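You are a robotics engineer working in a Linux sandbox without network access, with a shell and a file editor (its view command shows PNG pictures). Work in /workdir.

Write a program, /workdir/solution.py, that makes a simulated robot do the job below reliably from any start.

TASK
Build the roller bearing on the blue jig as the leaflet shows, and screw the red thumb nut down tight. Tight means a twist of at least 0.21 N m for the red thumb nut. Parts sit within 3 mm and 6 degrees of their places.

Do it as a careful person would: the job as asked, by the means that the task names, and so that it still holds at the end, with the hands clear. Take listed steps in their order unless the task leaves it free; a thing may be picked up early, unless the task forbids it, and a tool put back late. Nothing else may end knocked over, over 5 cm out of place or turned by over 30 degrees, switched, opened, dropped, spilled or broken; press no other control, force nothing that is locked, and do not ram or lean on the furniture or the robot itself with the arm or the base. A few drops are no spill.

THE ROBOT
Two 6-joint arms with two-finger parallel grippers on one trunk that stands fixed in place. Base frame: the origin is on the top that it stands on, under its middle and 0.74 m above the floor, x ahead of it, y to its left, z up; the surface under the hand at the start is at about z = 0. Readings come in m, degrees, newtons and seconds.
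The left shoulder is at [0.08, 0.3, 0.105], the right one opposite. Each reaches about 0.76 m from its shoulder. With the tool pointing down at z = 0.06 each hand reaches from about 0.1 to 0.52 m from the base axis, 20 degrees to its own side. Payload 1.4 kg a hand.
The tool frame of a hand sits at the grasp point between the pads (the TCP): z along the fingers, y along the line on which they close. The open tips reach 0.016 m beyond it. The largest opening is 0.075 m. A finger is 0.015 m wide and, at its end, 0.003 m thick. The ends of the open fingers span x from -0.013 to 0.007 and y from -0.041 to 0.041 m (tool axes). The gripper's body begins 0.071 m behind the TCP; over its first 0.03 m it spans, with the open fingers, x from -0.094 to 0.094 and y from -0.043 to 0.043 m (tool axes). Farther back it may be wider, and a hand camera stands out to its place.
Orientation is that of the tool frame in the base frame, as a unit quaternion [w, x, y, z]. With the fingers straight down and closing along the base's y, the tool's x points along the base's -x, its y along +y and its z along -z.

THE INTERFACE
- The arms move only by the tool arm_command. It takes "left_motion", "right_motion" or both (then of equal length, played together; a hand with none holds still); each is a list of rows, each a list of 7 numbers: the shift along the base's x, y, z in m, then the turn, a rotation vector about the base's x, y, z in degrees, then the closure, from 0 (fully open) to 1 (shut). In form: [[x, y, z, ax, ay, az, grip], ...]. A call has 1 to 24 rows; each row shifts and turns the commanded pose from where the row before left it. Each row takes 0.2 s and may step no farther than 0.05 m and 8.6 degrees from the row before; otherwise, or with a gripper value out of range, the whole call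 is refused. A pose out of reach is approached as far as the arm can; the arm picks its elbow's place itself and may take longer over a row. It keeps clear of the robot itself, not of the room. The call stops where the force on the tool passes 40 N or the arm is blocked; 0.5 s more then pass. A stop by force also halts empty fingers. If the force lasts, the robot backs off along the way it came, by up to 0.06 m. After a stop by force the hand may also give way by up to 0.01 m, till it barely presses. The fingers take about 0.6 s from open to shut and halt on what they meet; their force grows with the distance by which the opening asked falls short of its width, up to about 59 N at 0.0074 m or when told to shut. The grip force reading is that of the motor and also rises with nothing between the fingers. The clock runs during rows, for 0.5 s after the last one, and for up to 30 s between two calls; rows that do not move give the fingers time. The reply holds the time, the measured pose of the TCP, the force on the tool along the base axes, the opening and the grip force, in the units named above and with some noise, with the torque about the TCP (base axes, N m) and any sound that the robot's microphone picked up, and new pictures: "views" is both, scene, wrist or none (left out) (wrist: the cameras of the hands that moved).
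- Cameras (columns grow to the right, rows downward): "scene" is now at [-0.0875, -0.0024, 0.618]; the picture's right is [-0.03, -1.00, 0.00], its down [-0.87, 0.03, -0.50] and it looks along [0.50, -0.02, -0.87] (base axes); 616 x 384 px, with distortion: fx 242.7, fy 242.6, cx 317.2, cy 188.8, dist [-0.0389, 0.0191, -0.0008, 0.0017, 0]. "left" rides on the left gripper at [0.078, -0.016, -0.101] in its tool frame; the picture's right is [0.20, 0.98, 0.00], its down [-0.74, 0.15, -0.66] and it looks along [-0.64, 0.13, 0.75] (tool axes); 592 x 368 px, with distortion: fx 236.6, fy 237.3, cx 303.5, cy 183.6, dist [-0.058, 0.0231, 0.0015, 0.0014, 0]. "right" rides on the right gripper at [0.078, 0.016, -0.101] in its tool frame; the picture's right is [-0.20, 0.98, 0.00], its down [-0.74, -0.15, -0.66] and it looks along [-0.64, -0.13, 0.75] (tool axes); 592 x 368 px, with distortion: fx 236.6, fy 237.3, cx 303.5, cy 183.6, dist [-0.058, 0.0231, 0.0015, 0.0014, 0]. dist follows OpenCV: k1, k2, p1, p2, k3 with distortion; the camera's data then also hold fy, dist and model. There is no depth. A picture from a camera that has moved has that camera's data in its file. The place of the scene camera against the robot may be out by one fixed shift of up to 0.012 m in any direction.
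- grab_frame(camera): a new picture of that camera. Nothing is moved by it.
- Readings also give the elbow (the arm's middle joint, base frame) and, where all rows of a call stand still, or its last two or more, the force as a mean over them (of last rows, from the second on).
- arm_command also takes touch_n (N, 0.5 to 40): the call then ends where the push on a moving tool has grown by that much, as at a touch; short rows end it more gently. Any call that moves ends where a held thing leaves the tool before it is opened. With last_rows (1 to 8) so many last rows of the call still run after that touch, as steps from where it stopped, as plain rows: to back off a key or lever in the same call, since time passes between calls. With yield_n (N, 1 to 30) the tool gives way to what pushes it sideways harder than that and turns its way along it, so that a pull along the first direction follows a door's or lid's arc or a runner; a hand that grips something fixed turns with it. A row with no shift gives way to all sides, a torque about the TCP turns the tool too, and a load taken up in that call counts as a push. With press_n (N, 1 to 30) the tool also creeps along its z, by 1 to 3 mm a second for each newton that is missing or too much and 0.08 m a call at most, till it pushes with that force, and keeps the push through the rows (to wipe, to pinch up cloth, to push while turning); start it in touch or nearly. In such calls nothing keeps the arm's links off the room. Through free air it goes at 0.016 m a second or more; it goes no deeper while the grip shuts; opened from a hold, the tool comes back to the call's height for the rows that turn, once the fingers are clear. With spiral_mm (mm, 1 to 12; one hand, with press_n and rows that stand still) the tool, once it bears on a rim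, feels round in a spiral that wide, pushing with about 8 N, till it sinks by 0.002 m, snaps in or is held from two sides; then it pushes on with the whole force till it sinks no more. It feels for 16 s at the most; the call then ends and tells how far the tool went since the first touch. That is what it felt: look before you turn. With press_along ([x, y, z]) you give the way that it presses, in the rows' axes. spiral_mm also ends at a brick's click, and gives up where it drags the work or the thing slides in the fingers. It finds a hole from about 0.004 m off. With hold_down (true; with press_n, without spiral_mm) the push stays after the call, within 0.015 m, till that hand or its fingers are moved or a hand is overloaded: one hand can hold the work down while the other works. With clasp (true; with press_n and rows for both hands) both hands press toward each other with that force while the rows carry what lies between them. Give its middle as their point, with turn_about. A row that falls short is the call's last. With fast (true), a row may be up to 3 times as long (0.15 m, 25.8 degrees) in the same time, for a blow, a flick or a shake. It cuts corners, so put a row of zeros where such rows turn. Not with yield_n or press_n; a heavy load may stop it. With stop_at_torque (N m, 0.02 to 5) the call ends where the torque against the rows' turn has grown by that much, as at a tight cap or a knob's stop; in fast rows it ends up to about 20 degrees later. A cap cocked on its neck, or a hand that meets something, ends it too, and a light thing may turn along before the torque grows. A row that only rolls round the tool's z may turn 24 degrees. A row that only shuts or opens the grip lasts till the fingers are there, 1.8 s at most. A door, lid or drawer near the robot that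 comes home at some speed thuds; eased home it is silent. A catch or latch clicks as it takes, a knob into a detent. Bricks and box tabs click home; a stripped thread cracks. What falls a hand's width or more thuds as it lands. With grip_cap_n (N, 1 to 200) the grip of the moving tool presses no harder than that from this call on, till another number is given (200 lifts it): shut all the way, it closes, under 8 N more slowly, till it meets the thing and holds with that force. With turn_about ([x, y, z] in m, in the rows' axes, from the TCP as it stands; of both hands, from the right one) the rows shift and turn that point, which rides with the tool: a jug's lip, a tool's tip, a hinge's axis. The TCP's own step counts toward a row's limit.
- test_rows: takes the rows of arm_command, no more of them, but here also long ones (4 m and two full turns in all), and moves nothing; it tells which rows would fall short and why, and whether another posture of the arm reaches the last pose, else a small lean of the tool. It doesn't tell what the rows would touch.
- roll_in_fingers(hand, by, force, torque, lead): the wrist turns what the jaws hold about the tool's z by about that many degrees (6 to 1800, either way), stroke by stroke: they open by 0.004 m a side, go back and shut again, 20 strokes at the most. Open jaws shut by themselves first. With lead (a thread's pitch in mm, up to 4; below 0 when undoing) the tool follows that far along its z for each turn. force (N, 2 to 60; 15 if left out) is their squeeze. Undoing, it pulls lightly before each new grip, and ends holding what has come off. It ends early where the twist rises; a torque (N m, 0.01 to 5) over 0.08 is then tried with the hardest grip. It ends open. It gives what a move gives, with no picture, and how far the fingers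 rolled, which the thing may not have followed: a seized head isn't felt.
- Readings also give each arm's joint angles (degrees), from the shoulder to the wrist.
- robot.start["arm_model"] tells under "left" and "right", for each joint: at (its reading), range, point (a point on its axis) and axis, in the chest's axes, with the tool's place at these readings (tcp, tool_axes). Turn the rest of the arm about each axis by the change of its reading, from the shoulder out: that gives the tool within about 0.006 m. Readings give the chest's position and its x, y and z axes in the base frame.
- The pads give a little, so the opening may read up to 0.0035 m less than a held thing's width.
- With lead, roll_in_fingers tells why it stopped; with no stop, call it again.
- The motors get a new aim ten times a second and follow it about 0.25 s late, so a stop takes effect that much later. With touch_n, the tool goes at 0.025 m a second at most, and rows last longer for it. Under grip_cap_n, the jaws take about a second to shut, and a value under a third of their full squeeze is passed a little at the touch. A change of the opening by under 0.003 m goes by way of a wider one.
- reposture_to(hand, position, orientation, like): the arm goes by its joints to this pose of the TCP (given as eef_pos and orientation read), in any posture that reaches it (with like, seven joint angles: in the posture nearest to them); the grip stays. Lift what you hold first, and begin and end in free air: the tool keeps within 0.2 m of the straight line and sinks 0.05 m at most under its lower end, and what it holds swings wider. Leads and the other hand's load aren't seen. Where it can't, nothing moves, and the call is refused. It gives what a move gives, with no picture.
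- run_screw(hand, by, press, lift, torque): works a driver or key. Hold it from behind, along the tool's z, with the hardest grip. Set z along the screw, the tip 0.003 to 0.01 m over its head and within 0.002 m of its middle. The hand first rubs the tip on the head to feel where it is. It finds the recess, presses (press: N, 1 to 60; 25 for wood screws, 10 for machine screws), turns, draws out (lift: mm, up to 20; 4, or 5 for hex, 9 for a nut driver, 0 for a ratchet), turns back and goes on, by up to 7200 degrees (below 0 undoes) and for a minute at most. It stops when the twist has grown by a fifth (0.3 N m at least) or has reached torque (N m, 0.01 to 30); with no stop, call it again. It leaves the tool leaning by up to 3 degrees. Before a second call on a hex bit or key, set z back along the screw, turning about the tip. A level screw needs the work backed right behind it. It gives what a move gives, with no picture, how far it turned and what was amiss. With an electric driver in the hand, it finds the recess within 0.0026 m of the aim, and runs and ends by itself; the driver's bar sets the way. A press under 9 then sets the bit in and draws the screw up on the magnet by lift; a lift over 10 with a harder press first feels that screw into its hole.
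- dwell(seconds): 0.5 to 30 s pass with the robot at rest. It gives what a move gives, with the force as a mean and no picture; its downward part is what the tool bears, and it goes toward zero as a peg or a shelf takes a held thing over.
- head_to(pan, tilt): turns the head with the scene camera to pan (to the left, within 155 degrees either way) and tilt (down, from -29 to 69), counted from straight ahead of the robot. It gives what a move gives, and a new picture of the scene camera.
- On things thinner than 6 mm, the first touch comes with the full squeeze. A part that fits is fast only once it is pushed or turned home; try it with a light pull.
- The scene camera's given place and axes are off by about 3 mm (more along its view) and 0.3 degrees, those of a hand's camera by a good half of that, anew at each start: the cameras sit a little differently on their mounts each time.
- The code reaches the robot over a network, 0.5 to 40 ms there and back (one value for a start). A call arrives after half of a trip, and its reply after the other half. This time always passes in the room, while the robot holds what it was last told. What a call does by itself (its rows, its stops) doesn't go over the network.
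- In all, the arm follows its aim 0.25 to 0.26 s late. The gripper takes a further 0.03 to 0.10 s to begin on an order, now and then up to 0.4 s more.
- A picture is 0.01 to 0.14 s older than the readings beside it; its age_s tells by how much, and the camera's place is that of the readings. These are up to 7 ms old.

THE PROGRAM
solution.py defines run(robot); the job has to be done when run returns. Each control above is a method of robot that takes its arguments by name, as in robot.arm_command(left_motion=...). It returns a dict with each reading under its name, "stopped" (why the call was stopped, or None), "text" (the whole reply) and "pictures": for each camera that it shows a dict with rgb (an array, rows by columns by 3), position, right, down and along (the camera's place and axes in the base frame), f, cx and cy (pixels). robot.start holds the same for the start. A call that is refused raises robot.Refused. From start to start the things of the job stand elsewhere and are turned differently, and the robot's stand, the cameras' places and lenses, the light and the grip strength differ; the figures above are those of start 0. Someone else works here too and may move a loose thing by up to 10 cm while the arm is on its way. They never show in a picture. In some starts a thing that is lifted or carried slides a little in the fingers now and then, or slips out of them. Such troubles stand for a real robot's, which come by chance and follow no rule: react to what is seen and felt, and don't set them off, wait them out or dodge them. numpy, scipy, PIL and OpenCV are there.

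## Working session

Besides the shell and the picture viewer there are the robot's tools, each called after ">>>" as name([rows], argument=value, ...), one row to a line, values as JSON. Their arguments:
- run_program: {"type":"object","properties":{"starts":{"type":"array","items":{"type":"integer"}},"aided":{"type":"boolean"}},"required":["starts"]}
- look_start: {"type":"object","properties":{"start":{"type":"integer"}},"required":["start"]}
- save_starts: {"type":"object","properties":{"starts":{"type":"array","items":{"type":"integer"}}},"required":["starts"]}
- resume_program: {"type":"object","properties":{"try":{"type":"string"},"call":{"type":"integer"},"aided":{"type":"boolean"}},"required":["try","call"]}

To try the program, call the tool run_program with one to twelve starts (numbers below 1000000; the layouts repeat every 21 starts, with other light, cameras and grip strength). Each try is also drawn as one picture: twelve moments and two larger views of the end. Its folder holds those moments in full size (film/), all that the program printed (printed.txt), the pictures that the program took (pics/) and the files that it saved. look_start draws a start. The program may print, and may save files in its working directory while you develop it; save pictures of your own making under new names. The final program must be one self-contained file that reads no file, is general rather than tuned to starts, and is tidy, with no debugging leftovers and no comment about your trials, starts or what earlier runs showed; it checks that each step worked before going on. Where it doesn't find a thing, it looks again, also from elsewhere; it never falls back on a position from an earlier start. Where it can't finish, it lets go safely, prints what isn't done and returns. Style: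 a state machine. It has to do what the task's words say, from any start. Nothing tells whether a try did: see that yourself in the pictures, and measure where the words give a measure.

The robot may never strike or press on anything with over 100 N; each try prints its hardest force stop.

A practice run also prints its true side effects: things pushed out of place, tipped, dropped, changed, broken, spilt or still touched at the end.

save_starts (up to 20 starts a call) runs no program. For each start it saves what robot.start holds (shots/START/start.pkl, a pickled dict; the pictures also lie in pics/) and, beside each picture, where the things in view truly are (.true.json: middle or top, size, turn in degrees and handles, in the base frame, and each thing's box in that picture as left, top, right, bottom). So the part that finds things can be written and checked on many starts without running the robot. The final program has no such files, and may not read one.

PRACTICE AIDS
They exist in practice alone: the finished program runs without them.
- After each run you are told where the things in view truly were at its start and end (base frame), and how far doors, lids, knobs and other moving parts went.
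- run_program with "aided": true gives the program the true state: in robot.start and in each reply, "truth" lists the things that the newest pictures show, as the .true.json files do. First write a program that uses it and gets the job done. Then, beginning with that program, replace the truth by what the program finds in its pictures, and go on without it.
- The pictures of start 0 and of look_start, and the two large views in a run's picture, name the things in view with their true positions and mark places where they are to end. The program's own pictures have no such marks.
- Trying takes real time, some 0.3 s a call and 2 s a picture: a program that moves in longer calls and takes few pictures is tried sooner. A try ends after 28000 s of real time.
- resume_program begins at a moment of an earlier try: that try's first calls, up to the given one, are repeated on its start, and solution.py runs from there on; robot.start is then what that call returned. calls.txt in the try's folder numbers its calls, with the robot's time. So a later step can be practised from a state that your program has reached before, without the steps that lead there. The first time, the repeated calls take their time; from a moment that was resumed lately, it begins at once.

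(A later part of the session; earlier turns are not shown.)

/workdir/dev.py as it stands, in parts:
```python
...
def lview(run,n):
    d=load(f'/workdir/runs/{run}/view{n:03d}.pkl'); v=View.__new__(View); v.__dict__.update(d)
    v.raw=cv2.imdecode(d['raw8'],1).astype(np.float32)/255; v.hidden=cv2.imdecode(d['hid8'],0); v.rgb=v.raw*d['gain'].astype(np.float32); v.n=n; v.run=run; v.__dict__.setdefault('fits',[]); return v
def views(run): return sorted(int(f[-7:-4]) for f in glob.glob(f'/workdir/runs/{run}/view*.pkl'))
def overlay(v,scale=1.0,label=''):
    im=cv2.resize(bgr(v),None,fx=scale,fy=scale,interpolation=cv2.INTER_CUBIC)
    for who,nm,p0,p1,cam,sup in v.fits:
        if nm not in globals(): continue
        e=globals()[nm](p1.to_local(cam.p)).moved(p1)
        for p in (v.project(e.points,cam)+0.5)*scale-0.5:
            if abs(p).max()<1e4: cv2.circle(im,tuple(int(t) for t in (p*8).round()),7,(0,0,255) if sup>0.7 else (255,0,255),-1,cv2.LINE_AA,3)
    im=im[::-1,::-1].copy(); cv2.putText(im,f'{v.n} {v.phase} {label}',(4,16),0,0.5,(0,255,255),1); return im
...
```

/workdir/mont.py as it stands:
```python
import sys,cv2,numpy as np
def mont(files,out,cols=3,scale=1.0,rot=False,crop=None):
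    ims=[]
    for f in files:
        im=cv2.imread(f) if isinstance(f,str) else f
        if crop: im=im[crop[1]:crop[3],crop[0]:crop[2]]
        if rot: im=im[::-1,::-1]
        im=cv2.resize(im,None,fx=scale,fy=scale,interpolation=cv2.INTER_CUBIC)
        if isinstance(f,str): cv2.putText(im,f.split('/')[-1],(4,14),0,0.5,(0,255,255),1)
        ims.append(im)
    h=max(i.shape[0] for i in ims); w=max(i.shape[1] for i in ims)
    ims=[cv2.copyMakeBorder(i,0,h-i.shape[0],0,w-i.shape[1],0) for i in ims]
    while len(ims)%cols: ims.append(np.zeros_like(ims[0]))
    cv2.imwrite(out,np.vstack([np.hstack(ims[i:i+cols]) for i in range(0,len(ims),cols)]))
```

```bash
cd /workdir; cat src/b_view.py src/c_fit.py src/d_shapes.py
```

```text
# --------------------------------------------------------------------------
# Pictures
# --------------------------------------------------------------------------

BENCH_GREEN = np.array([0.50, 0.66, 0.555])


class View:
    """A picture with its camera; colours are balanced on the green bench."""

    def __init__(self, picture, pose=None):
        self.focal = np.array([picture["f"], picture.get("fy", picture["f"])])
        self.middle = np.array([picture["cx"], picture["cy"]])
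        self.dist = np.array(picture.get("dist", np.zeros(5)), float)
        axes = np.array([picture["right"], picture["down"], picture["along"]]).T
        self.told = Pose(picture["position"], Rotation.from_matrix(axes).as_matrix())
        self.pose = pose or self.told
        self.raw = np.asarray(picture["rgb"], np.float32) / 255
        self.height, self.width = self.raw.shape[:2]
        self.hidden = np.zeros((self.height, self.width), np.uint8)
        self.rgb = self.raw

    def bench_colour(self):
        """The commonest greenish colour where the picture shows the bench's plane."""
        v, u = np.mgrid[2:self.height:4, 2:self.width:4].reshape(2, -1)
        rays = self.rays(np.c_[u, v])
        colours = self.raw[v, u][(rays[:, 2] < -0.5 * np.linalg.norm(rays, axis=1))] + 0.01
        ratio = np.log(colours[:, 1:2] / colours[:, ::2])
        green = (ratio.sum(1) > 0.2) & (ratio.min(1) > -0.02) & (ratio.max(1) < 0.7)
        green &= (colours[:, 1] > 0.2) & (colours[:, 1] < 0.97)
        return np.median(colours[green], axis=0) if green.sum() > 200 else None

    def balance(self, bench):
        self.rgb = self.raw * (BENCH_GREEN / bench).astype(np.float32)
        return self

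    def project(self, points, pose=None):
        c = (pose or self.pose).to_local(points)
        depth = np.maximum(c[..., 2], 1e-3)
        x, y = c[..., 0] / depth, c[..., 1] / depth
        k1, k2, p1, p2, k3 = self.dist
        r = np.minimum(x * x + y * y, 4.0)
        g = 1 + r * (k1 + r * (k2 + r * k3))
        return np.stack([x * g + 2 * p1 * x * y + p2 * (r + 2 * x * x),
                         y * g + 2 * p2 * x * y + p1 * (r + 2 * y * y)], -1) * self.focal + self.middle

    def rays(self, pixels):
        seen = (np.asarray(pixels, float) - self.middle) / self.focal
        true = cv2.undistortPoints(seen.reshape(-1, 1, 2), np.eye(3), self.dist).reshape(-1, 2)
        return np.c_[true, np.ones(len(true))] @ self.pose.R.T

    def on_plane(self, pixels, z):
        rays = self.rays(pixels)
        return self.pose.p + rays * ((z - self.pose.p[2]) / np.minimum(rays[:, 2], -1e-6))[:, None]

    def shows(self, pixels, margin=2):
        """Which pixels lie in the picture and are not covered by the robot."""
        u, v = pixels[..., 0], pixels[..., 1]
        inside = (u >= margin) & (u < self.width - 1 - margin) & (v >= margin) & (v < self.height - 1 - margin)
        u, v = np.where(inside, u + 0.5, 0).astype(int), np.where(inside, v + 0.5, 0).astype(int)
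        return inside & (self.hidden[v, u] == 0)

    def sample(self, pixels, smooth=False):
        """The colours at pixels, an array of rows by columns by 2."""
        return cv2.remap(self.rgb, pixels.astype(np.float32), None,
                         cv2.INTER_CUBIC if smooth else cv2.INTER_LINEAR, borderMode=cv2.BORDER_REPLICATE)

    def hide(self, corners, margin=2):
        """Mark the convex body with these corners as covering the picture."""
        corners = corners[self.pose.to_local(corners)[:, 2] > 0.01]
        if len(corners) >= 3:
            hull = cv2.convexHull(np.clip(self.project(corners), -3000, 3000).round().astype(np.int32))
            cv2.fillConvexPoly(self.hidden, hull, 1)
            cv2.polylines(self.hidden, [hull], True, 1, 2 * margin + 1)


# --------------------------------------------------------------------------
# Fitting outlines to pictures
# --------------------------------------------------------------------------


class Outline:
    """Edge points of a body, the way along the edge and out of it at each, and a
    cue: the colour weights by which the inside should exceed the outside, or
    zeros if any change of colour will do."""

    def __init__(self, points, along, out, cue):
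        self.points = np.asarray(points, float).reshape(-1, 3)
        self.along, self.out, self.cue = (np.broadcast_to(a, self.points.shape) for a in (along, out, cue))

    def fields(self):
        return self.points, self.along, self.out, self.cue

    def __add__(self, other):
        return joined([self, other])

    def __getitem__(self, keep):
        return Outline(*(a[keep] for a in self.fields()))

    def __len__(self):
        return len(self.points)

    def moved(self, pose):
        return Outline(pose.to_world(self.points), self.along @ pose.R.T, self.out @ pose.R.T, self.cue)


def joined(outlines):
    return Outline(*(np.vstack(parts) for parts in zip(*(outline.fields() for outline in outlines))))


def circle_edge(radius, z, cue, count, bore=False, start=0.0, span=2 * np.pi):
    a = start + (np.arange(count) + 0.5) * span / count
    out = np.c_[np.cos(a), np.sin(a), 0 * a]
    return Outline(out * radius + UP * z, np.cross(UP, out), -out if bore else out, cue)


def line_edge(a, b, out, cue, count):
    a, b = np.array(a, float), np.array(b, float)
    return Outline(a + np.outer((np.arange(count) + 0.5) / count, b - a), unit(b - a), np.array(out, float), cue)


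def behind(points, eye, tube, margin=0.0):
    """Which points a tube (bore, radius, foot, top) about the z axis hides from the eye."""
    bore, radius, foot, top = tube
    d = eye - points
    dz = np.where(np.abs(d[:, 2]) < 1e-9, 1e-9, d[:, 2])
    ends = np.sort(np.c_[foot - margin - points[:, 2], top + margin - points[:, 2]] / dz[:, None], axis=1).clip(0, 1)
    nearest = -(points[:, :2] * d[:, :2]).sum(1) / ((d[:, :2] ** 2).sum(1) + 1e-12)
    steps = np.c_[ends, np.clip(nearest, ends[:, 0], ends[:, 1])]
    r = np.linalg.norm(points[:, None, :2] + steps[..., None] * d[:, None, :2], axis=2)
    return (ends[:, 1] > ends[:, 0]) & (r[:, 2] < radius + margin) & (r.max(1) > bore - margin)


def in_picture(view, edges):
    """Pixels and outward normals of edges that are given in the base frame."""
    pixels = view.project(edges.points)
    along = unit(view.project(edges.points + 1e-4 * edges.along) - pixels)
    normal = np.c_[along[:, 1], -along[:, 0]]
    out = view.project(edges.points + 1e-4 * edges.out) - pixels
    return pixels, normal * np.where((normal * out).sum(1) < 0, -1, 1)[:, None]


def contrast(step, cue):
    return np.where(cue.any(-1), (step * cue).sum(-1), 0.6 * np.linalg.norm(step, axis=-1))


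def edge_steps(view, pixels, normal, cue, reach):
    """Where along each normal the cued colour step lies, and how strong it is."""
    pitch = 0.25
    along = np.arange(-reach - 1, reach + 1.01, pitch)
    colour = view.sample(pixels[:, None] + normal[:, None] * along[None, :, None], True)
    step, along = contrast(colour[:, :-6] - colour[:, 6:], cue[:, None]), along[3:-3]
    peak = (step[:, 1:-1] >= step[:, :-2]) & (step[:, 1:-1] > step[:, 2:])
    k = (np.where(peak, step[:, 1:-1], 0) * (1 - 0.4 * (along[1:-1] / reach) ** 2)).argmax(1) + 1
    rows = np.arange(len(k))
    a, b, c = step[rows, k - 1], step[rows, k], step[rows, k + 1]
    shift = np.clip((a - c) / np.minimum(2 * (a - 2 * b + c), -1e-9), -1, 1)
    return along[k] + pitch * shift, np.where(peak[rows, k - 1], b, 0)


FAINT_STEP, CLEAR_STEP = 0.025, 0.10


def match_scores(view, edges, shifts, gap=1.2):
    """How well edges in the base frame match the picture after each of the shifts."""
    normal = in_picture(view, edges)[1] * gap
    pixels = view.project(edges.points[None] + shifts[:, None])
    step = contrast(view.sample(pixels - normal) - view.sample(pixels + normal), edges.cue)
    seen = view.shows(pixels)
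    return (np.tanh(step / CLEAR_STEP) * seen).sum(1) / np.maximum(seen.sum(1), 0.5 * len(edges))


def grid_shifts(radius, pitch, a=(1.0, 0, 0), b=(0, 1.0, 0)):
    steps = np.arange(-np.ceil(radius / pitch), np.ceil(radius / pitch) + 1) * pitch
    i, j = (g.ravel() for g in np.meshgrid(steps, steps))
    keep = np.hypot(i, j) <= radius + 0.5 * pitch
    return np.outer(i[keep], a) + np.outer(j[keep], b)


class Fit:
    """A body's pose as one picture shows it; support is the share of its visible
    edges that were found, information the weight of the twist about pivot."""

    def __init__(self, pose, support=0.0, count=0, information=None, edges=None):
        self.pose, self.support, self.count, self.information, self.edges = pose, support, count, information, edges


def fit_outline(view, shape, pose, spread, search=0.0, prior=None, pivot=None, covers=(), reaches=(3, 2, 1.5, 1.5), slack=0.0):
    """Fit shape (eye -> Outline, in the body's frame) to a view, starting at pose.

    spread holds the doubt about the prior pose (shift, then turn about pivot, in
    the base frame, or a matrix whose columns are the doubtful twists); search
    is how far to look sideways first; covers are (pose, tube) that hide edges;
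    slack is how far an edge may seem to lie from its place, as a chamfer does.
    """
    prior = prior or pose
    pivot = Pose(prior.p if pivot is None else pivot)
    spread = np.diag(spread) if np.ndim(spread) == 1 else spread

    def edges_at(body):
        edges = shape(body.to_local(view.pose.p)).moved(body)
        for frame, tube in covers:
            edges = edges[~behind(frame.to_local(edges.points), frame.to_local(view.pose.p), tube, 1.5 * MM)]
        return edges

    def body_at(twist):
        return pivot.nudged(twist) @ pivot.inv() @ prior

    edges = edges_at(pose)
    if len(edges) < 6:
        return Fit(pose)
    if search:
        pixel = np.linalg.norm(edges.points.mean(0) - view.pose.p) / view.focal[0]
        shifts = grid_shifts(search, max(pixel, search / 25))
        scores = match_scores(view, edges[::1 + len(edges) // 150], shifts)
        pose = pose.shifted(shifts[np.argmax(scores - 0.1 * (shifts ** 2).sum(1) / search ** 2)])
    x = np.linalg.lstsq(spread, pivot.twist_to(pose @ prior.inv() @ pivot), rcond=1e-6)[0]
    for reach in reaches:
        body = body_at(spread @ x)
        edges = edges_at(body)
        if len(edges) >= 6:
            pixels, normal = in_picture(view, edges)
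            seen = view.shows(pixels)
            edges, pixels, normal = edges[seen], pixels[seen], normal[seen]
        if len(edges) < 6:
            return Fit(pose)
        offset, strength = edge_steps(view, pixels, normal, edges.cue, reach)
        trust = np.clip((strength - FAINT_STEP) / (CLEAR_STEP - FAINT_STEP), 0, 1)
        lever = edges.points - (pivot.p + (spread @ x)[:3])
        pull = np.stack([((view.project(edges.points + 1e-5 * e) - pixels) * normal).sum(1) / 1e-5 for e in np.eye(3)], 1)
        slope = np.c_[pull, np.cross(lever, pull)]
        jacobian, step = slope @ spread, np.zeros(len(x))
        noise = 0.25 * np.sqrt(max(1.0, len(edges) / 30))
        for width in (reach, reach / 2, 0.5, 0.4):
            weight = trust / (1 + ((offset - jacobian @ step) / width) ** 2) / noise ** 2
            step = np.linalg.solve(jacobian.T @ (weight[:, None] * jacobian) + np.eye(len(x)),
                                   jacobian.T @ (weight * offset) - x)
        x = x + step
    found = (strength > FAINT_STEP) & (np.abs(offset - jacobian @ step) < np.maximum(0.8, slack * np.linalg.norm(pull, axis=1)))
    return Fit(body_at(spread @ x), float(found.mean()), int(found.sum()),
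               slope.T @ (weight[:, None] * slope), edges)


# --------------------------------------------------------------------------
# What the things look like.  Each frame has its origin in the middle of the
# thing's foot; a tube is (bore, radius, foot, top).
# --------------------------------------------------------------------------

STEEL = np.array([1.0, -0.9, 0.5])
DARK = np.array([-0.3, -0.4, -0.3])
BLACK = np.array([0.5, -1.4, 0.5])
BLUE = np.array([-0.1, -0.9, 1.0])
BRASS = np.array([0.8, 0.1, -0.9])
ORANGE = np.array([0.9, -0.3, -0.6])
RED = np.array([0.6, -0.6, 0.0])
BRIGHT = np.array([0.5, -0.2, 0.6])
ANY = np.zeros(3)
PAPER = np.array([0.8, -0.5, 0.3])

PLATE_HALF, PLATE_TOP = 70 * MM, 12 * MM
POST = (0.0, 21.9 * MM, PLATE_TOP, 56.5 * MM)
STUD = (0.0, 4 * MM, POST[3], 81 * MM)
TRAY_HALF, TRAY_PITCH, TRAY_HOLE = np.array([64.4, 85.6]) * MM, 42 * MM, 7.7 * MM
LEAFLET_HALF, LEAFLET_SLANT, LEAFLET_LEAN, LEAFLET_DEPTH = 0.217, 0.31, 30 * DEG, 0.19
POCKETS = 12
POCKET_STEP = 2 * np.pi / POCKETS
PITCH_RADIUS, POCKET_RADIUS = 36.75 * MM, 8.4 * MM
CAGE_BASE = (33.2 * MM, 41.5 * MM, 0.0, 5 * MM)
CAGE_TOP = 26 * MM


def unhidden(edges, eye, tubes):
    for tube in tubes:
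        edges = edges[~behind(edges.points, eye, tube, -0.5 * MM)]
    return edges


def near_half(radius, z, cue, count, eye, far=False, bore=False, span=0.85):
    """The arc of a circle that is turned toward the eye, or the rest of it."""
    half = np.arccos(min(radius / max(np.hypot(eye[0], eye[1]), 1e-6), 1.0))
    half = (np.pi - half if far else half) * span
    return circle_edge(radius, z, cue, count, bore, np.arctan2(eye[1], eye[0]) + far * np.pi - half, 2 * half)


def flanks(radius, foot, top, cue, count, eye):
    """The two lines along which a cylinder's side turns away from the eye."""
    half = np.arccos(min(radius / max(np.hypot(eye[0], eye[1]), 1e-6), 1.0))
    a, b = (heading(np.arctan2(eye[1], eye[0]) + s * half) for s in (-1, 1))
    return (line_edge(a * radius + UP * foot, a * radius + UP * top, a, cue, count)
            + line_edge(b * radius + UP * foot, b * radius + UP * top, b, cue, count))


def slab_shape(half, cue, eye):
    edges = []
    for k in range(4):
        out, side = heading(k * np.pi / 2), heading((k + 1) * np.pi / 2) * (half[1 - k % 2] - 5 * MM)
        near = eye @ out > half[k % 2]
        middle = out * (half[k % 2] - 0.4 * MM) + UP * 0.9 * MM if near else out * half[k % 2] + UP * (PLATE_TOP - 0.5 * MM)
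        edges.append(line_edge(middle - side, middle + side, out, cue, 30))
    return joined(edges)


def plate_shape(eye):
    return unhidden(slab_shape([PLATE_HALF] * 2, BLUE, eye), eye, [(0.0, POST[1] + 3 * MM, 0.0, POST[3] + 3 * MM)])


def jig_shape(eye):
    post = (near_half(POST[1] - 0.4 * MM, POST[3] - 1.6 * MM, DARK, 24, eye, far=True)
            + flanks(POST[1], POST[2] + 8 * MM, POST[3] - 3 * MM, DARK, 8, eye))
    return plate_shape(eye) + post[~behind(post.points, eye, STUD, 1.5 * MM)]


def tray_shape(eye):
    hole = circle_edge(TRAY_HOLE, PLATE_TOP, np.array([0.7, 0.3, 0.0]), 12, bore=True)
    holes = [hole.moved(Pose(np.array([i, j, 0]) * TRAY_PITCH)) for i in (-1, 0, 1) for j in (-1.5, -0.5, 0.5, 1.5)]
    return joined(holes + [slab_shape(TRAY_HALF, ORANGE, eye)])


def leaflet_corners():
    rise = np.array([np.sin(LEAFLET_LEAN), 0, np.cos(LEAFLET_LEAN)]) * LEAFLET_SLANT
    left, right = np.array([0, LEAFLET_HALF, 0]), np.array([0, -LEAFLET_HALF, 0])
    return np.array([left, right, right + rise, left + rise, left + [LEAFLET_DEPTH, 0, 0], right + [LEAFLET_DEPTH, 0, 0]])


def leaflet_shape(eye):
    left, right, top_right, top_left = leaflet_corners()[:4]
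    return (line_edge(left, right, (-1, 0, 0), PAPER, 40)
            + line_edge(right, (right + top_right) / 2, (0, -1, 0), PAPER, 12)
            + line_edge(left, (left + top_left) / 2, (0, 1, 0), PAPER, 12))


def finger_shape(opening):
    edges = []
    for s in (1, -1):
        def at(x, y, z):
            return np.array([x * MM, s * (opening / 2 + y * MM), z * MM])
        edges += [line_edge(at(-8.8, 0, 12), at(-24.5, 0, -8), (0, -s, 0), DARK, 14),
                  line_edge(at(6.33, 3.36, 10), at(6.33, 6.55, -8), (0, s, 0), DARK, 14),
                  line_edge(at(5.58, 0.8, 16), at(5.58, 1.8, 16), UP, DARK, 3)]
    return joined(edges)


FINGER_SECTIONS = np.array([(16.5, -3, 6, 2.5), (11, -10, 6.5, 3.3), (-12, -28, 7, 7), (-52, -52, 9, 24), (-71, -62, 9, 24)]) * MM


def finger_blocks(opening):
    """The corners of the convex pieces of both fingers, in the tool's frame."""
    return [np.array([(x, s * (opening / 2 + y), z) for z, x0, x1, thick in FINGER_SECTIONS[k:k + 2]
                      for x in (x0, x1) for y in (0, thick)])
            for s in (1, -1) for k in range(len(FINGER_SECTIONS) - 1)]


def block(x, y, z):
    return np.array([(a, b, c) for a in x for b in y for c in z], float)


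HAND_BODY = block((-0.094, 0.012), (-0.066, 0.066), (-0.13, -0.066))


def in_cage(points):
    r = np.hypot(points[..., 0], points[..., 1])
    turn = wrap(np.arctan2(points[..., 1], points[..., 0]), POCKET_STEP)
    in_pocket = r * r + PITCH_RADIUS ** 2 - 2 * r * PITCH_RADIUS * np.cos(turn) < POCKET_RADIUS ** 2
    return (r > CAGE_BASE[0]) & (r < CAGE_BASE[1]) & ((points[..., 2] <= CAGE_BASE[3]) | ~in_pocket)


def prong_corner(radius, sign):
    """A corner of the prong that stands on the x axis."""
    pocket = np.arccos((radius ** 2 + PITCH_RADIUS ** 2 - POCKET_RADIUS ** 2) / (2 * radius * PITCH_RADIUS))
    return radius * heading(sign * (POCKET_STEP / 2 - pocket))


def cage_shape(eye):
    """The cage's outline against what lies behind it; a pocket lies on its x axis."""
    bore, radius, _, floor = CAGE_BASE
    top = UP * CAGE_TOP
    edges = [near_half(radius, 0.0, BRASS, 40, eye), near_half(radius, floor, BRASS, 40, eye, far=True),
             near_half(bore, floor, BRASS, 40, eye, bore=True)]
    for k in range(POCKETS):
        frame = Pose(R=rot_z((k + 0.5) * POCKET_STEP))
        corners = frame.to_world(np.array([prong_corner(r, s) for r in (bore, radius) for s in (-1, 1)]))
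        aside = unit(np.cross(UP, corners.mean(0) - eye))
        for s in (-1, 1):
            corner = corners[np.argmax(corners @ aside * s)]
            edges.append(line_edge(corner + UP * (floor + 2 * MM), corner + top, aside * s, BRASS, 7))
        edges.append(line_edge(corners[0] + top, corners[1] + top, -frame.R[:, 0], BRASS, 2))
        edges.append(line_edge(corners[2] + top, corners[3] + top, frame.R[:, 0], BRASS, 4))
    edges = joined(edges)
    beside = edges.points + 1.5 * MM * edges.out
    levels = (np.linspace(0, CAGE_TOP, 19)[:, None] - beside[:, 2]) / (eye[2] - beside[:, 2])
    return edges[~in_cage(beside + levels[..., None] * (eye - beside)).any(0)]


def filled_cage_shape(pockets, eye):
    """The cage on the jig, by its foot, the tops of its prongs and those of the rollers in these pockets."""
    places = [Pose(heading(k * POCKET_STEP) * PITCH_RADIUS, rot_z(k * POCKET_STEP)) for k in range(POCKETS)]
    top = joined([circle_edge(7.8 * MM, CAGE_TOP, BRASS, 4, True, s * np.pi / 2 - 0.45, 0.9) for s in (1, -1)])
    edges = joined([near_half(CAGE_BASE[1], 0.0, BRASS, 40, eye)] + [top.moved(place) for place in places]
                   + [circle_edge(CAGE_BASE[1], CAGE_TOP, BRASS, 3, False, (k + 0.5) * POCKET_STEP - 0.08, 0.16) for k in range(POCKETS)])
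    rollers = [places[k].shifted(places[k].R[:, 0] * 0.25 * MM + UP * CAGE_BASE[3]) for k in pockets]
    for roller in rollers:
        edges = edges[~behind(roller.to_local(edges.points), roller.to_local(eye), (0.0, 7.5 * MM, 0.0, 25 * MM), 0.3 * MM)]
    return joined([edges] + [roller_shape(eye)[::2].moved(roller) for roller in rollers])


def inner_ring_shape(eye):
    flange = unhidden(near_half(32.2 * MM, 4.7 * MM, STEEL, 20, eye, span=0.7), eye, [(0, 29.3 * MM, 0, 31 * MM)])
    return flange + circle_edge(28.5 * MM, 30.7 * MM, STEEL, 48) + circle_edge(22.6 * MM, 30.3 * MM, STEEL, 40, bore=True)


def angle_ring_shape(eye):
    return near_half(32.2 * MM, 4.5 * MM, STEEL, 40, eye, span=1.3) + circle_edge(22.5 * MM, 13.5 * MM, STEEL, 40, bore=True)


def outer_ring_shape(eye):
    return circle_edge(49.5 * MM, 35.5 * MM, STEEL, 72) + circle_edge(44.4 * MM, 35 * MM, STEEL, 72, bore=True)


def roller_shape(eye):
    return circle_edge(7.27 * MM, 24.4 * MM, STEEL, 24)


def held_roller_shape(eye):
    """In the fingers a roller mirrors them and the jig, so only its silhouette is of use."""
    return (near_half(7.55 * MM, 24.25 * MM, ANY, 16, eye, far=True, span=0.8) + flanks(7.55 * MM, 2 * MM, 20 * MM, ANY, 10, eye)
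            + near_half(7.55 * MM, 0.75 * MM, ANY, 20, eye, span=0.95))


def fallen_roller_shape(eye):
    """A roller that lies along the x axis; its end faces and its underside mirror the bench."""
    radius, half = 7.5 * MM, 12 * MM
    lying = Pose(UP * radius, rot_y(np.pi / 2))
    eye = lying.to_local(eye)
    top = np.pi + wrap(np.arctan2(eye[1], eye[0]) - np.pi) / 2
    arc = circle_edge(radius, 0.0, BRIGHT, 8, start=top - 0.9, span=1.8)
    ends = [Outline(arc.points + UP * s * half, arc.along, UP * s, BRIGHT) for s in (-1, 1)]
    return joined(ends + [flanks(radius - 0.5 * MM, -half + MM, half - MM, BRIGHT, 10, eye)]).moved(lying)


def disc_shape(eye):
    return near_half(27 * MM, 9 * MM, BLACK, 40, eye, far=True, span=1) + near_half(27 * MM, 2 * MM, BLACK, 24, eye)


def nut_shape(eye):
    return (near_half(14.9 * MM, 15.9 * MM, STEEL, 30, eye, far=True, span=1) + near_half(14.9 * MM, 2.3 * MM, RED, 16, eye)
            + circle_edge(4.2 * MM, 15.9 * MM, -DARK, 14, bore=True))


def close_nut_shape(eye):
    """Over the jig only its colour sets the nut off."""
    edges = nut_shape(eye)
    return Outline(edges.points, edges.along, edges.out, RED)
```

```bash
cd /workdir; ls runs | tail -8; cat tr.sh; cat callno.py; grep -n "== choose" runs/027_start105/trace.txt | awk '{printf "%s %s %s %s| ", $2,$3,$5,$6}' ; echo; grep -n "PRINT" runs/027_start105/trace.txt; head -5 runs/028*/calls.txt; head -3 runs/028*/trace.txt; nproc
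```

```text
022_start1
023_start1
024_start1
025_start1
026_start1
027_start105
027_start109
028_start109
#!/bin/bash
# tr.sh RUN : condensed trace
grep -v "miss \|fit sight\|look bias\|swung\|left 3 p\|right 3 p\|watch_built" runs/$1/trace.txt
"""python3 callno.py run hookcall -> number in calls.txt"""
import sys,re
run,n=sys.argv[1],int(sys.argv[2])
t=[float(m.group(2)) for l in open(f'/workdir/runs/{run}/trace.txt') if (m:=re.match(r'\[\s*(\d+)\s+([\d.]+)\]',l)) and int(m.group(1))==n][0]
print([l.strip() for l in open(f'/workdir/runs/{run}/calls.txt') if l[0].isdigit() and abs(float(l.split()[1])-t)<0.11])
14 46.4] choose 0| 30 91.9] choose 1| 39 115.8] choose 2| 60 161.4] choose 3| 75 197.9] choose 4| 92 230.5] choose 5| 258.6] == 6 | 289.8] == 7 | 315.9] == 8 | 341.8] == 9 | 434.1] == 10 | 454.9] == 11 | 521.0] == 11 | 593.7] == 11 | 625.0] == 11 | 638.9] == 11 | 646.3] == 11 | 667.4] == 11 | 702.8] == 11 | 754.5] == 11 | 788.1] == 12 | 872.0] == 12 | 873.8] == 12 | 900.0] == 12 | 928.6] == 13 | 943.8] == 13 [('out',| 955.5] == 13 | 961.9] == 13 | 976.1] == 13 | 985.6] == 13 [('cla',| 998.0] == 13 | 1004.5] == 13 | 1018.6] == 13 | 
851:[217  510.5] PRINT Setback: the roller did not go in
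1051:[276  636.1] PRINT Setback: the right arm stopped: stopped in row 10 (right hand): the held thing left the tool; the commanded pose is now the measured one
1145:[299  692.4] PRINT Setback: the roller did not go in
1247:[322  743.8] PRINT Setback: the roller did not go in
1439:[385  862.0] PRINT Setback: the roller did not go in
1631:[430 1024.1] PRINT Not done: roller, outer ring, angle ring, clamp disc, thumb nut
1 6.6 s reposture_to
2 9.9 s arm_command
3 10.8 s reposture_to
4 13.9 s arm_command
5 15.2 s head_to
[ 59  156.0] == line_up 2
[ 59  156.0]       fit sight jig_shape sup 0.92 n 90 d [ 0.64 -1.54 -0.49] [ 0.03  0.14 -0.26]
[ 59  156.0]       look bias [-0.42  1.28  0.5 ] [0.05 0.04 0.17]
2
```

```bash
cd /workdir; cat dev.py; cat exp/q2.py; cat exp/q3.py; cat exp/q5.py; cat src/i_calib.py | head -135
```

```text
from scipy.optimize import least_squares
import glob,pickle,json,sys,time
exec(''.join(open(f).read() for f in sorted(glob.glob('/workdir/src/*.py'))))
np.set_printoptions(precision=4,suppress=True,linewidth=200)
from mont import mont
def start(i): return pickle.load(open(f'/workdir/shots/{i}/start.pkl','rb'))
def truth(i,cams=('scene','left','right')):
    out={}
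    for c in cams:
        for t in json.load(open(f'/workdir/shots/{i}/pics/000_{c}.true.json'))['things']: out[(t['name'],tuple(t['centre']))]=t
    return list(out.values())
def bgr(v): return np.clip(v.rgb[...,::-1]*255,0,255).astype(np.uint8)
def tool_read(r,h):
    q=r[h+'_orientation']; return Pose(r[h+'_eef_pos'],Rotation.from_quat([*q[1:],q[0]]).as_matrix())
def draw(v,edges,centre,half,out=450,label='',flip=True,gain=1.0):
    uv=v.project(np.array(centre)[None])[0]; s=out/(2*half*v.focal[0]/v.pose.to_local(np.array(centre))[2]); f=-s if flip else s
    M=np.array([[f,0,out/2-f*uv[0]],[0,f,out/2-f*uv[1]]]); b=np.clip(bgr(v)*gain,0,255).astype(np.uint8); im=cv2.warpAffine(b,M,(out,out),flags=cv2.INTER_CUBIC)
    cols=[(0,0,255),(255,0,255),(0,255,255),(255,128,0)]
    for k,e in enumerate(edges):
        if e is None: continue
        pts=e.points if hasattr(e,'points') else e
        if len(pts)==0: continue
        for p in v.project(pts)@M[:,:2].T+M[:,2]: cv2.circle(im,tuple(int(t) for t in (p*8).round()),8,cols[k%4],-1,cv2.LINE_AA,3)
    cv2.putText(im,label,(4,16),0,0.5,(0,255,255),1); return im
class _Up(pickle.Unpickler):
    def persistent_load(self,k): return None if k=='robot' else k[1] if isinstance(k,tuple) else globals()[k]
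def load(f): return _Up(open(f,'rb')).load()
def lview(run,n):
    d=load(f'/workdir/runs/{run}/view{n:03d}.pkl'); v=View.__new__(View); v.__dict__.update(d)
    v.raw=cv2.imdecode(d['raw8'],1).astype(np.float32)/255; v.hidden=cv2.imdecode(d['hid8'],0); v.rgb=v.raw*d['gain'].astype(np.float32); v.n=n; v.run=run; v.__dict__.setdefault('fits',[]); return v
def views(run): return sorted(int(f[-7:-4]) for f in glob.glob(f'/workdir/runs/{run}/view*.pkl'))
def overlay(v,scale=1.0,label=''):
    im=cv2.resize(bgr(v),None,fx=scale,fy=scale,interpolation=cv2.INTER_CUBIC)
    for who,nm,p0,p1,cam,sup in v.fits:
        if nm not in globals(): continue
        e=globals()[nm](p1.to_local(cam.p)).moved(p1)
        for p in (v.project(e.points,cam)+0.5)*scale-0.5:
            if abs(p).max()<1e4: cv2.circle(im,tuple(int(t) for t in (p*8).round()),7,(0,0,255) if sup>0.7 else (255,0,255),-1,cv2.LINE_AA,3)
    im=im[::-1,::-1].copy(); cv2.putText(im,f'{v.n} {v.phase} {label}',(4,16),0,0.5,(0,255,255),1); return im
def plot(series,w=600,h=260,label='',lim=None):
    im=np.full((h,w,3),255,np.uint8); X=np.concatenate([s[0] for s in series]); Y=np.concatenate([s[1] for s in series])
    x0,x1,y0,y1=X.min(),X.max(),*(lim or (Y.min(),Y.max()))
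    for k,(x,y) in enumerate(series):
        p=np.c_[10+(np.array(x)-x0)/(x1-x0+1e-9)*(w-20),h-10-(np.array(y)-y0)/(y1-y0+1e-9)*(h-30)].astype(np.int32); c=[(0,0,255),(255,0,0),(0,150,0),(0,150,200),(150,0,150)][k%5]
        cv2.polylines(im,[p],False,c,1,cv2.LINE_AA)
        for t in p: cv2.circle(im,tuple(int(u) for u in t),2,c,-1)
    cv2.putText(im,f'{label} x {x0:.2f}..{x1:.2f} y {y0:.2f}..{y1:.2f}',(4,14),0,0.45,(0,0,0),1); cv2.rectangle(im,(0,0),(w-1,h-1),(0,0,0)); return im
def close(v,half=0.035,out=400,edges=True,centre=None,label=''):
    P=v.tool@v.held if v.held else None; E=[]
    if edges:
        for who,nm,p0,p1,cam,sup in v.fits:
            if nm in globals() and who!='sight': E.append(globals()[nm](p1.to_local(cam.p)).moved(p1))
    c=centre if centre is not None else (P.to_world(UP*v.kind.height/2) if P else v.tool.to_world(np.array([0,0,0.025])))
    return draw(v,E,c,half,out,f'{v.n} {v.phase} {label}')
def follows(run):
    f=open(f'/workdir/runs/{run}/follow.pkl','rb'); out=[]
    while True:
        try: out.append(pickle.load(f))
        except EOFError: return out
from dev import *
def show(run,ns,half=0.04,cols=3,out=420,edges=True):
    ims=[]
    for n in ns:
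        v=lview(run,n); ims.append(close(v,half,out,edges=edges))
        P=v.tool@v.held if v.held else None
        tr=[(t['name'][:12],np.array(t['centre'])*1e3,t.get('tilt')) for t in v.truth or [] if np.hypot(*(np.array(t['centre'])-v.jig.p)[:2])<0.07 and (t['centre'][2]>0.0315 or 'roller' not in t['name'])]
        print(n,v.phase,'jig',(v.jig.p*1e3).round(1)[:2],'part mid',None if P is None else (P.to_world(UP*v.kind.height/2)*1e3).round(1),*[f'{a} {b} {c}' for a,b,c in tr])
    while len(ims)%cols: ims.append(ims[0]*0)
    cv2.imwrite('v/a.png',np.vstack([np.hstack(ims[k:k+cols]) for k in range(0,len(ims),cols)]))
from dev import *
def table(run):
    V=[lview(run,n) for n in views(run)]
    inner=[np.array(t['centre']) for v in V for t in v.truth or [] if 'inner' in t['name'] and abs(t['centre'][2]-0.028)<0.001]
    J=np.mean(inner,0)*[1,1,0]; print('true jig ~',J*1e3)
    for v in V:
        if v.held is None: continue
        P=v.tool@v.held; mid=P.to_world(UP*v.kind.height/2)-v.jig.p+J
        c=[t for t in v.truth or [] if np.linalg.norm(np.array(t['centre'])-mid)<0.02]
        if not c: print(v.n,v.phase,'none'); continue
        t=min(c,key=lambda t:np.linalg.norm(np.array(t['centre'])-mid)); d=(np.array(t['centre'])-mid)
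        sup=[f[5] for f in v.fits if f[0]=='measure_held']
        print(v.n,v.phase,v.hand[0],v.kind.name[:6],'true-est in tool',(d@v.tool.R*1e3).round(1),'tilt',t['tilt'],'est tilt %.0f'%(np.arccos(P.R[2,2])/DEG),'sup',np.round(sup,2), 'yaw-out %.0f'%(wrap(np.arctan2(-v.tool.R[1,0],-v.tool.R[0,0])-np.arctan2(*(P.p-v.jig.p)[1::-1]))/DEG))
exec(open('/workdir/exp/q4.py').read())
def measure(v,pose,doubt,**k):
    tool=v.tool; spread = np.kron(np.eye(2), tool.R) * doubt * np.repeat([MM, DEG], 3)
    return fit_outline(v, v.kind.close, pose, spread, pivot=tool.to_world(PAD),**k)
def wide(v,pose):
    tool=v.tool; pad=Pose(tool.to_world(PAD)); tries=[]
    shifts=np.outer(np.arange(-2,11.1,1)*MM,tool.R[:,2])
    for tilt in np.arange(-16,17,2)*DEG:
        p=pad.nudged(np.r_[0,0,0,tool.R[:,1]*tilt])@pad.inv()@pose
        e=v.kind.close(p.to_local(v.pose.p)).moved(p)
        s=match_scores(v,e,shifts); tries.append((s.max()-0.1*abs(tilt),p.shifted(shifts[s.argmax()])))
    p=max(tries,key=lambda t:t[0])[1]
    return measure(v,p,[1,0.5,1,2 if v.kind is OUTER else 0.3,2,0.3])
def test(run):
    for v in V(run):
        F=[f for f in v.fits if f[0]=='measure_held']
        if not F or v.held is None: continue
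        p0=F[0][2]; f=measure(v,p0,[0.5, 0.5, 0.3, 2 if v.kind is OUTER else 0.2, 1 if v.kind is CAGE else 0.3, 0.2]); w=wide(v,p0)
        d=p0.twist_to(w.pose)
        if f.support<0.8 or w.support>f.support+0.05: print(run,v.n,v.kind.name,'tight %.2f (%d) wide %.2f (%d)'%(f.support,f.count,w.support,w.count),(d[:3]@v.tool.R*1e3).round(1),(d[3:]@v.tool.R/DEG).round(1))


# --------------------------------------------------------------------------
# Where the hands and cameras truly are
# --------------------------------------------------------------------------


class Eye:
    """The errors of an arm and its camera, as numbers that Calibration fits.

    They are: each joint's zero, its play and its sag under torque, the shift of
    the arm's foot, and the shift and turn of the camera on the hand.
    """

    DOUBT = np.r_[np.array([1.5, 1.5, 1.5, 2, 2, 2.5]) * DEG, np.array([0.05, 0.05, 0.05, 0.05, 0.05, 0.05]) * DEG,
                  np.array([0, 0.1, 0.2, 0.5, 0.5, 0.5]) * DEG, [1.5 * MM] * 3, [0.3 * MM] * 3, [0.25 * DEG] * 3]
    SCATTER = np.array([0.05, 0.05, 0.05, 0.05, 0.05, 0.05]) * DEG

    def __init__(self, hand, mount):
        self.hand, self.first_mount = hand, mount
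        self.x = np.zeros(len(self.DOUBT))

    @property
    def mount(self):
        return Pose(self.x[21:24], rot_vec(self.x[24:])) @ self.first_mount

    def joint_errors(self, q, side, load):
        return self.x[:6] - (PLAY + self.x[6:12]) * side + self.x[12:18] * weight_torques(self.hand, q, load)

    def tool(self, q, side=0, load=NO_LOAD):
        return forward(self.hand, q + self.joint_errors(q, side, load)).shifted(self.x[18:21])

    def posture(self, tool, side=0, load=NO_LOAD):
        """The motors' angles that put the tool truly at a pose; None if it is too far."""
        q = inverse(self.hand, tool.shifted(-self.x[18:21]))
        return None if q is None else q - self.joint_errors(q, side, load)

    def camera(self, state):
        return self.tool(*state) @ self.mount

    def slopes(self, state, point):
        """The twists about a point, riding with the camera, of the errors and of the scatter."""
        q, side, load = state
        tool = self.tool(*state)
        joints = joint_twists(self.hand, q + self.joint_errors(*state), point)
        lever = point - tool.p
        return (np.hstack([joints, -joints * side, joints * weight_torques(self.hand, q, load), np.eye(6, 3),
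                           np.vstack([tool.R, np.zeros((3, 3))]), np.vstack([np.cross(tool.R.T, lever).T, tool.R])]),
                joints * self.SCATTER)


class HeadEye:
    """The shift and turn of the head camera from where it is said to be."""

    DOUBT = np.array([7 * MM] * 3 + [0.3 * DEG] * 3)

    def __init__(self):
        self.x = np.zeros(6)

    def camera(self, told):
        return told.nudged(self.x)

    def slopes(self, told, point):
        twists = np.eye(6)
        twists[:3, 3:] = np.cross(np.eye(3), point - told.p).T
        return twists, twists * np.repeat([1 * MM, 0.1 * DEG], 3)


class Mark:
    """A plate on the bench that the cameras are checked against."""

    DOUBT = np.array([0.05, 0.05, 0.2])
    TWISTS = np.eye(6)[:, [0, 1, 5]]

    def __init__(self, pose, shape):
        self.first, self.shape, self.x = pose, shape, np.zeros(3)

    @property
    def pose(self):
        return self.first.nudged(self.TWISTS @ self.x)


class Calibration:
    """Fits the eyes' errors and the marks' places to all sightings of the marks."""

    def __init__(self, unknowns):
        ends = np.cumsum([len(item.x) for item in unknowns])
        self.spans = [(item, slice(end - len(item.x), end)) for item, end in zip(unknowns, ends)]
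        self.scale = np.concatenate([item.DOUBT for item in unknowns]) + 1e-9
        self.sightings, self.terms = [], []

    def term(self, eye, state, mark, seen, doubt):
        """What a sighting adds to the normal equations, around the present values."""
        camera, span = eye.camera(state), dict(self.spans)
        miss = (camera @ seen).twist_to(mark.pose)
        slope = np.zeros((6, len(self.scale)))
        slope[:, span[eye]], scatter = eye.slopes(state, camera.to_world(seen.p))
        slope[:, span[mark]] = -Mark.TWISTS
        turn = np.kron(np.eye(2), camera.R)
        weight = np.linalg.inv(turn @ doubt @ turn.T + scatter @ scatter.T)
        settled = len(self.terms) == len(self.sightings) or sum(s[0] is eye for s in self.sightings) > 8
        weight /= np.sqrt(1 + settled * miss @ weight @ miss / 25)
        wanted = miss + slope @ np.concatenate([item.x for item, _ in self.spans])
        slope *= self.scale
        return np.c_[slope.T @ weight @ slope, slope.T @ weight @ wanted]

    def add(self, eye, state, mark, view, fit):
        """Take in a sighting; returns the likeliest pose of the camera at that moment."""
        turn = np.kron(np.eye(2), view.pose.R)
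        doubt = np.linalg.inv(turn.T @ fit.information @ turn + np.eye(6))
        self.sightings.append((eye, state, mark, view.pose.inv() @ fit.pose, doubt))
        self.terms.append(self.term(*self.sightings[-1]))
        self.solve()
        camera = eye.camera(state)
        seen = camera @ view.pose.inv() @ fit.pose
        scatter = eye.slopes(state, seen.p)[1]
        scatter = 4 * scatter @ scatter.T
        miss = scatter @ np.linalg.solve(scatter + turn @ doubt @ turn.T, seen.twist_to(mark.pose))
        return Pose(seen.p).nudged(miss) @ Pose(-seen.p) @ camera

    def solve(self):
        total = np.sum(self.terms, axis=0)
        x = np.linalg.solve(total[:, :-1] + np.eye(len(total)), total[:, -1]) * self.scale
        for item, span in self.spans:
            item.x = x[span]

    def refine(self, rounds=2):
        for _ in range(rounds if self.sightings else 0):
            self.terms = [self.term(*sighting) for sighting in self.sightings]
            self.solve()
```

```bash
cd /workdir; cat > exp/r1.py <<'E'
from dev import *
ims=[overlay(lview('027_start105',n),1.0) for n in (14,278,339,409)] if 14 in views('027_start105') else [overlay(lview('027_start105',n),1.0) for n in (views('027_start105')[7],278,339,409)]
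cv2.imwrite('v/a.png',np.vstack([np.hstack(ims[:2]),np.hstack(ims[2:])]))
E
PYTHONPATH=. python3 exp/r1.py; cat exp/q4.py | head -12; cat src/e_survey.py | head -60
```

```text
from dev import *
_VC={}
def V(run):
    if run not in _VC: _VC[run]=[lview(run,n) for n in views(run)]
    return _VC[run]
def tops_shape(eye):
    bore, radius, _, floor = CAGE_BASE
    edges=[near_half(radius, 0.0, BRASS, 40, eye)]
    top=UP*CAGE_TOP
    for k in range(POCKETS):
        frame = Pose(R=rot_z((k + 0.5) * POCKET_STEP))
        c = frame.to_world(np.array([prong_corner(r, s) for r in (bore, radius) for s in (-1, 1)]))


# --------------------------------------------------------------------------
# Finding things on the bench
# --------------------------------------------------------------------------


def ramp(x, low, high):
    return np.clip((x - low) / (high - low), 0, 1)


class Plan:
    """A view laid flat on the level z, with soft maps of what colour each cell is."""

    def __init__(self, view, z, middle=(0.4, 0.0), half=(0.52, 0.78), cell=2 * MM):
        self.z, self.cell = z, cell
        self.corner = np.array(middle[:2]) - half
        x, y = (self.corner[k] + cell * np.arange(int(2 * half[k] / cell) + 1) for k in (0, 1))
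        self.points = np.stack(np.broadcast_arrays(x[:, None], y[None, :], z), -1)
        pixels = view.project(self.points)
        self.seen = view.shows(pixels) & (view.pose.to_local(self.points)[..., 2] > 0.03)
        self.rgb = view.sample(pixels)
        r, g, b = np.moveaxis(np.log(self.rgb + 0.03), -1, 0)
        self.light = self.rgb.mean(2)
        self.green, self.blue, self.warm, self.red = g - (r + b) / 2, b - g, r - b, r - g

    def bench(self):
        return ramp(self.green, 0.03, 0.12) * ramp(self.warm, 0.3, 0.12) * ramp(self.blue, 0.05, -0.05)

    def kernel(self, inside, reach):
        """A mean over the cells for which inside(x, y) holds."""
        t = np.arange(-int(reach / self.cell) - 1, int(reach / self.cell) + 2) * self.cell
        mask = inside(t[:, None], t[None, :]).astype(np.float32)
        return mask / mask.sum()

    def ring(self, bore, radius):
        return self.kernel(lambda x, y: (np.hypot(x, y) >= bore) & (np.hypot(x, y) <= radius), radius)

    def total(self, layer, kernel):
        return cv2.filter2D((layer * self.seen).astype(np.float32), -1, kernel, borderType=cv2.BORDER_CONSTANT)

    def mean(self, layer, kernel, least=0.5):
        """The mean of layer under the kernel, pulled to zero where too little of it is seen."""
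        return self.total(layer, kernel) / np.maximum(self.total(1, kernel), least)

    def peaks(self, score, least, apart, most):
        size = 2 * int(apart / self.cell) + 1
        i, j = np.nonzero((score >= least) & (score == ndimage.maximum_filter(score, size)))
        order = np.argsort(-score[i, j])[:most]
        return [(self.points[a, b] * [1, 1, 0], float(score[a, b])) for a, b in zip(i[order], j[order])]


ON_BENCH = np.array([10 * MM, 10 * MM, 0.1 * MM, 0.001, 0.001, 0.1])


def find_slab(view, shape, layer_of, radius, turn):
    """The best pose of a coloured plate whose outline repeats after turn."""
    plan = Plan(view, PLATE_TOP, cell=4 * MM)
    layer = layer_of(plan)
    score = plan.mean(layer, plan.ring(0.02, radius)) * (0.3 + plan.mean(plan.bench(), plan.ring(1.5 * radius, 1.8 * radius)))Traceback (most recent call last):
  File "/workdir/exp/r1.py", line 1, in <module>
    from dev import *
  File "/workdir/dev.py", line 3, in <module>
    exec(''.join(open(f).read() for f in sorted(glob.glob('/workdir/src/*.py'))))
    ~~~~^^^^^^^^^^^^^^^^^^^^^^^^^^^^^^^^^^^^^^^^^^^^^^^^^^^^^^^^^^^^^^^^^^^^^^^^^
  File "<string>", line 10, in <module>
ModuleNotFoundError: No module named 'cv2'
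```

View /workdir/v/a.png

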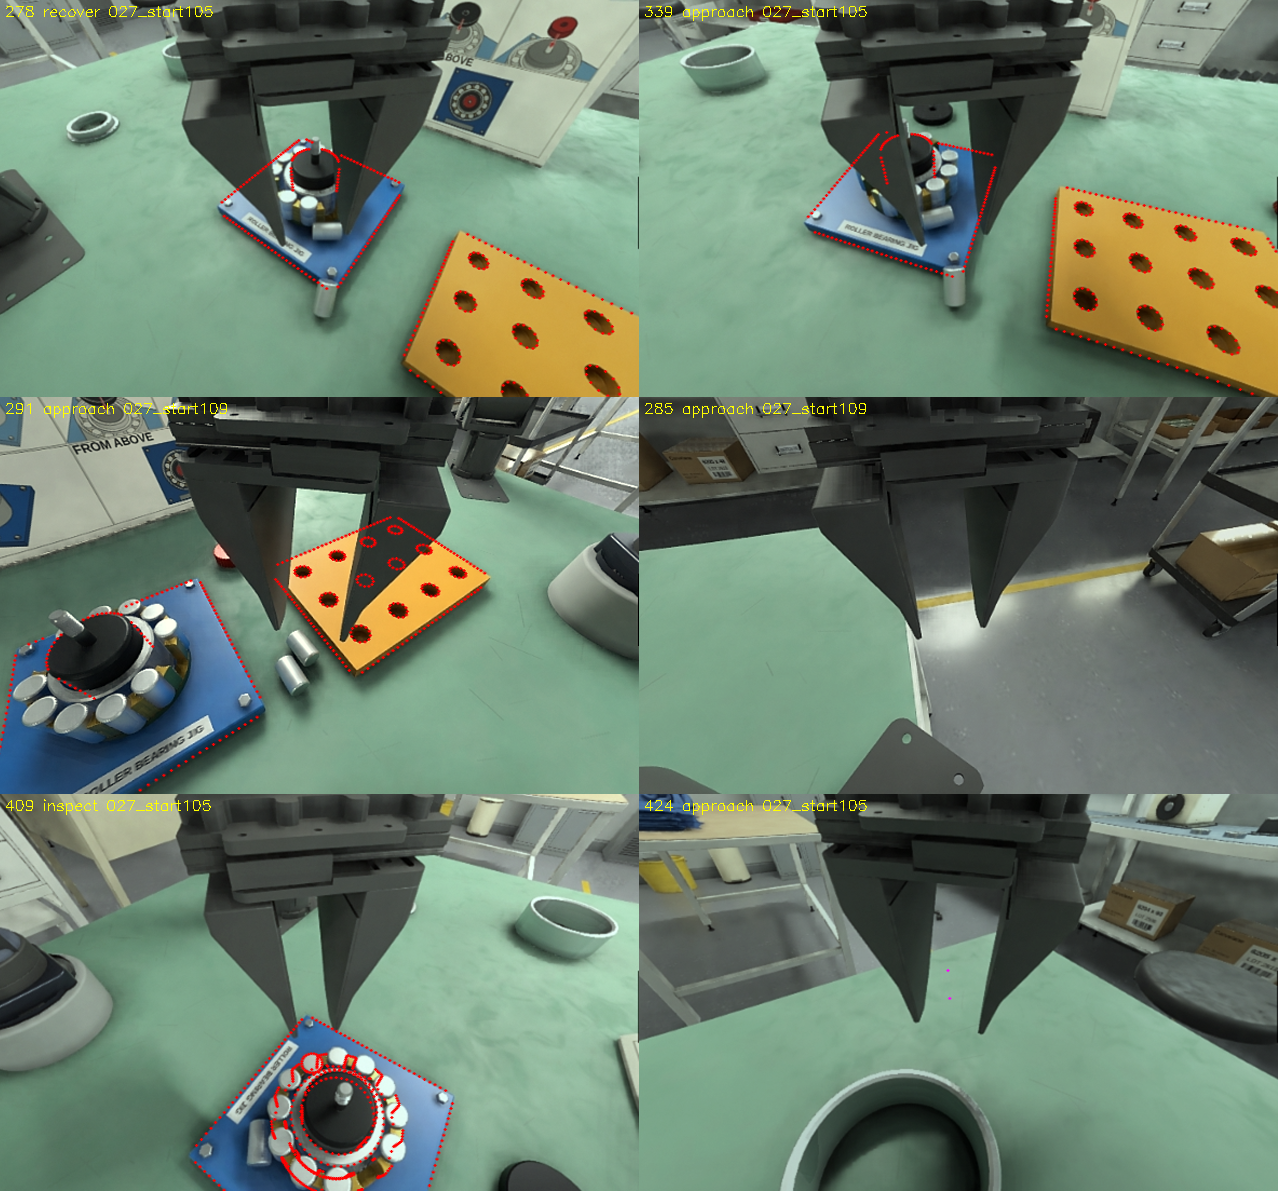

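```bash
cd /workdir; cat ed.py; sed -n 1,22p src/a_kin.py; grep -n "^def \|^class " src/a_kin.py; grep -n -A6 "^def upright\|^def tool_axes" src/*.py; cp -r src bak/src_b
```

```text
def sub(f,a,b,n=1):
    f='/workdir/'+f; s=open(f).read(); assert a in s,(f,a); open(f,'w').write(s.replace(a,b) if n==0 else s.replace(a,b,n))
def block(f,a,b,new):
    """replace from the start of a up to (not including) the next b; b=None: to the end"""
    f='/workdir/'+f; s=open(f).read(); i=s.index(a); j=len(s) if b is None else s.index(b,i+len(a)); open(f,'w').write(s[:i]+new+s[j:])
"""Build the roller bearing on the blue jig and screw the red thumb nut tight.

The head camera finds the parts; the hand cameras measure each of them, the
part in the fingers and the jig from close by.  The job is a state machine
(class Job).  Lengths are in m and angles in radians unless a name says else.
"""
from dataclasses import dataclass
from functools import partial

import cv2
import numpy as np
from scipy import ndimage
from scipy.spatial.transform import Rotation

MM = 1e-3
DEG = np.pi / 180
UP = np.array([0.0, 0.0, 1.0])

# --------------------------------------------------------------------------
# Poses and kinematics
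# --------------------------------------------------------------------------

24:def rot_x(a):
29:def rot_y(a):
34:def rot_z(a):
39:def rot_vec(v):
43:def vec_of(rot):
47:def wrap(a, period=2 * np.pi):
51:def unit(v):
55:def heading(a):
59:def flat_distance(a, b):
63:class Pose:
108:def tool_axes(yaw, pitch=0.0, roll=0.0):
113:def arm_base(hand):
117:def arm_chain(hand, q):
131:def forward(hand, q):
135:def inverse(hand, tool):
154:def joint_twists(hand, q, point):
166:def weight_torques(hand, q, load=NO_LOAD):
178:def joints_of_reply(hand, reply):
190:def reading_of_joints(hand, q):
199:def joint_room(q):
src/a_kin.py:108:def tool_axes(yaw, pitch=0.0, roll=0.0):
src/a_kin.py-109-    """Fingers down, the camera looking along yaw; pitch tips them that way."""
src/a_kin.py-110-    return rot_z(yaw) @ rot_y(-pitch) @ rot_x(roll) @ FINGERS_DOWN
src/a_kin.py-111-
src/a_kin.py-112-
src/a_kin.py-113-def arm_base(hand):
src/a_kin.py-114-    return np.array([0.06, 0.3 * SIDE[hand], 0.105])
--
src/e_survey.py:75:def upright(pose, z=0.0):
src/e_survey.py-76-    return Pose([pose.p[0], pose.p[1], z], rot_z(pose.yaw))
src/e_survey.py-77-
src/e_survey.py-78-
src/e_survey.py-79-def find_jig(view):
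src/e_survey.py-80-    return find_slab(view, jig_shape, lambda p: ramp(p.blue, 0.0, 0.2) * ramp(p.warm, -0.1, -0.3), 0.066, np.pi / 2)
src/e_survey.py-81-
```

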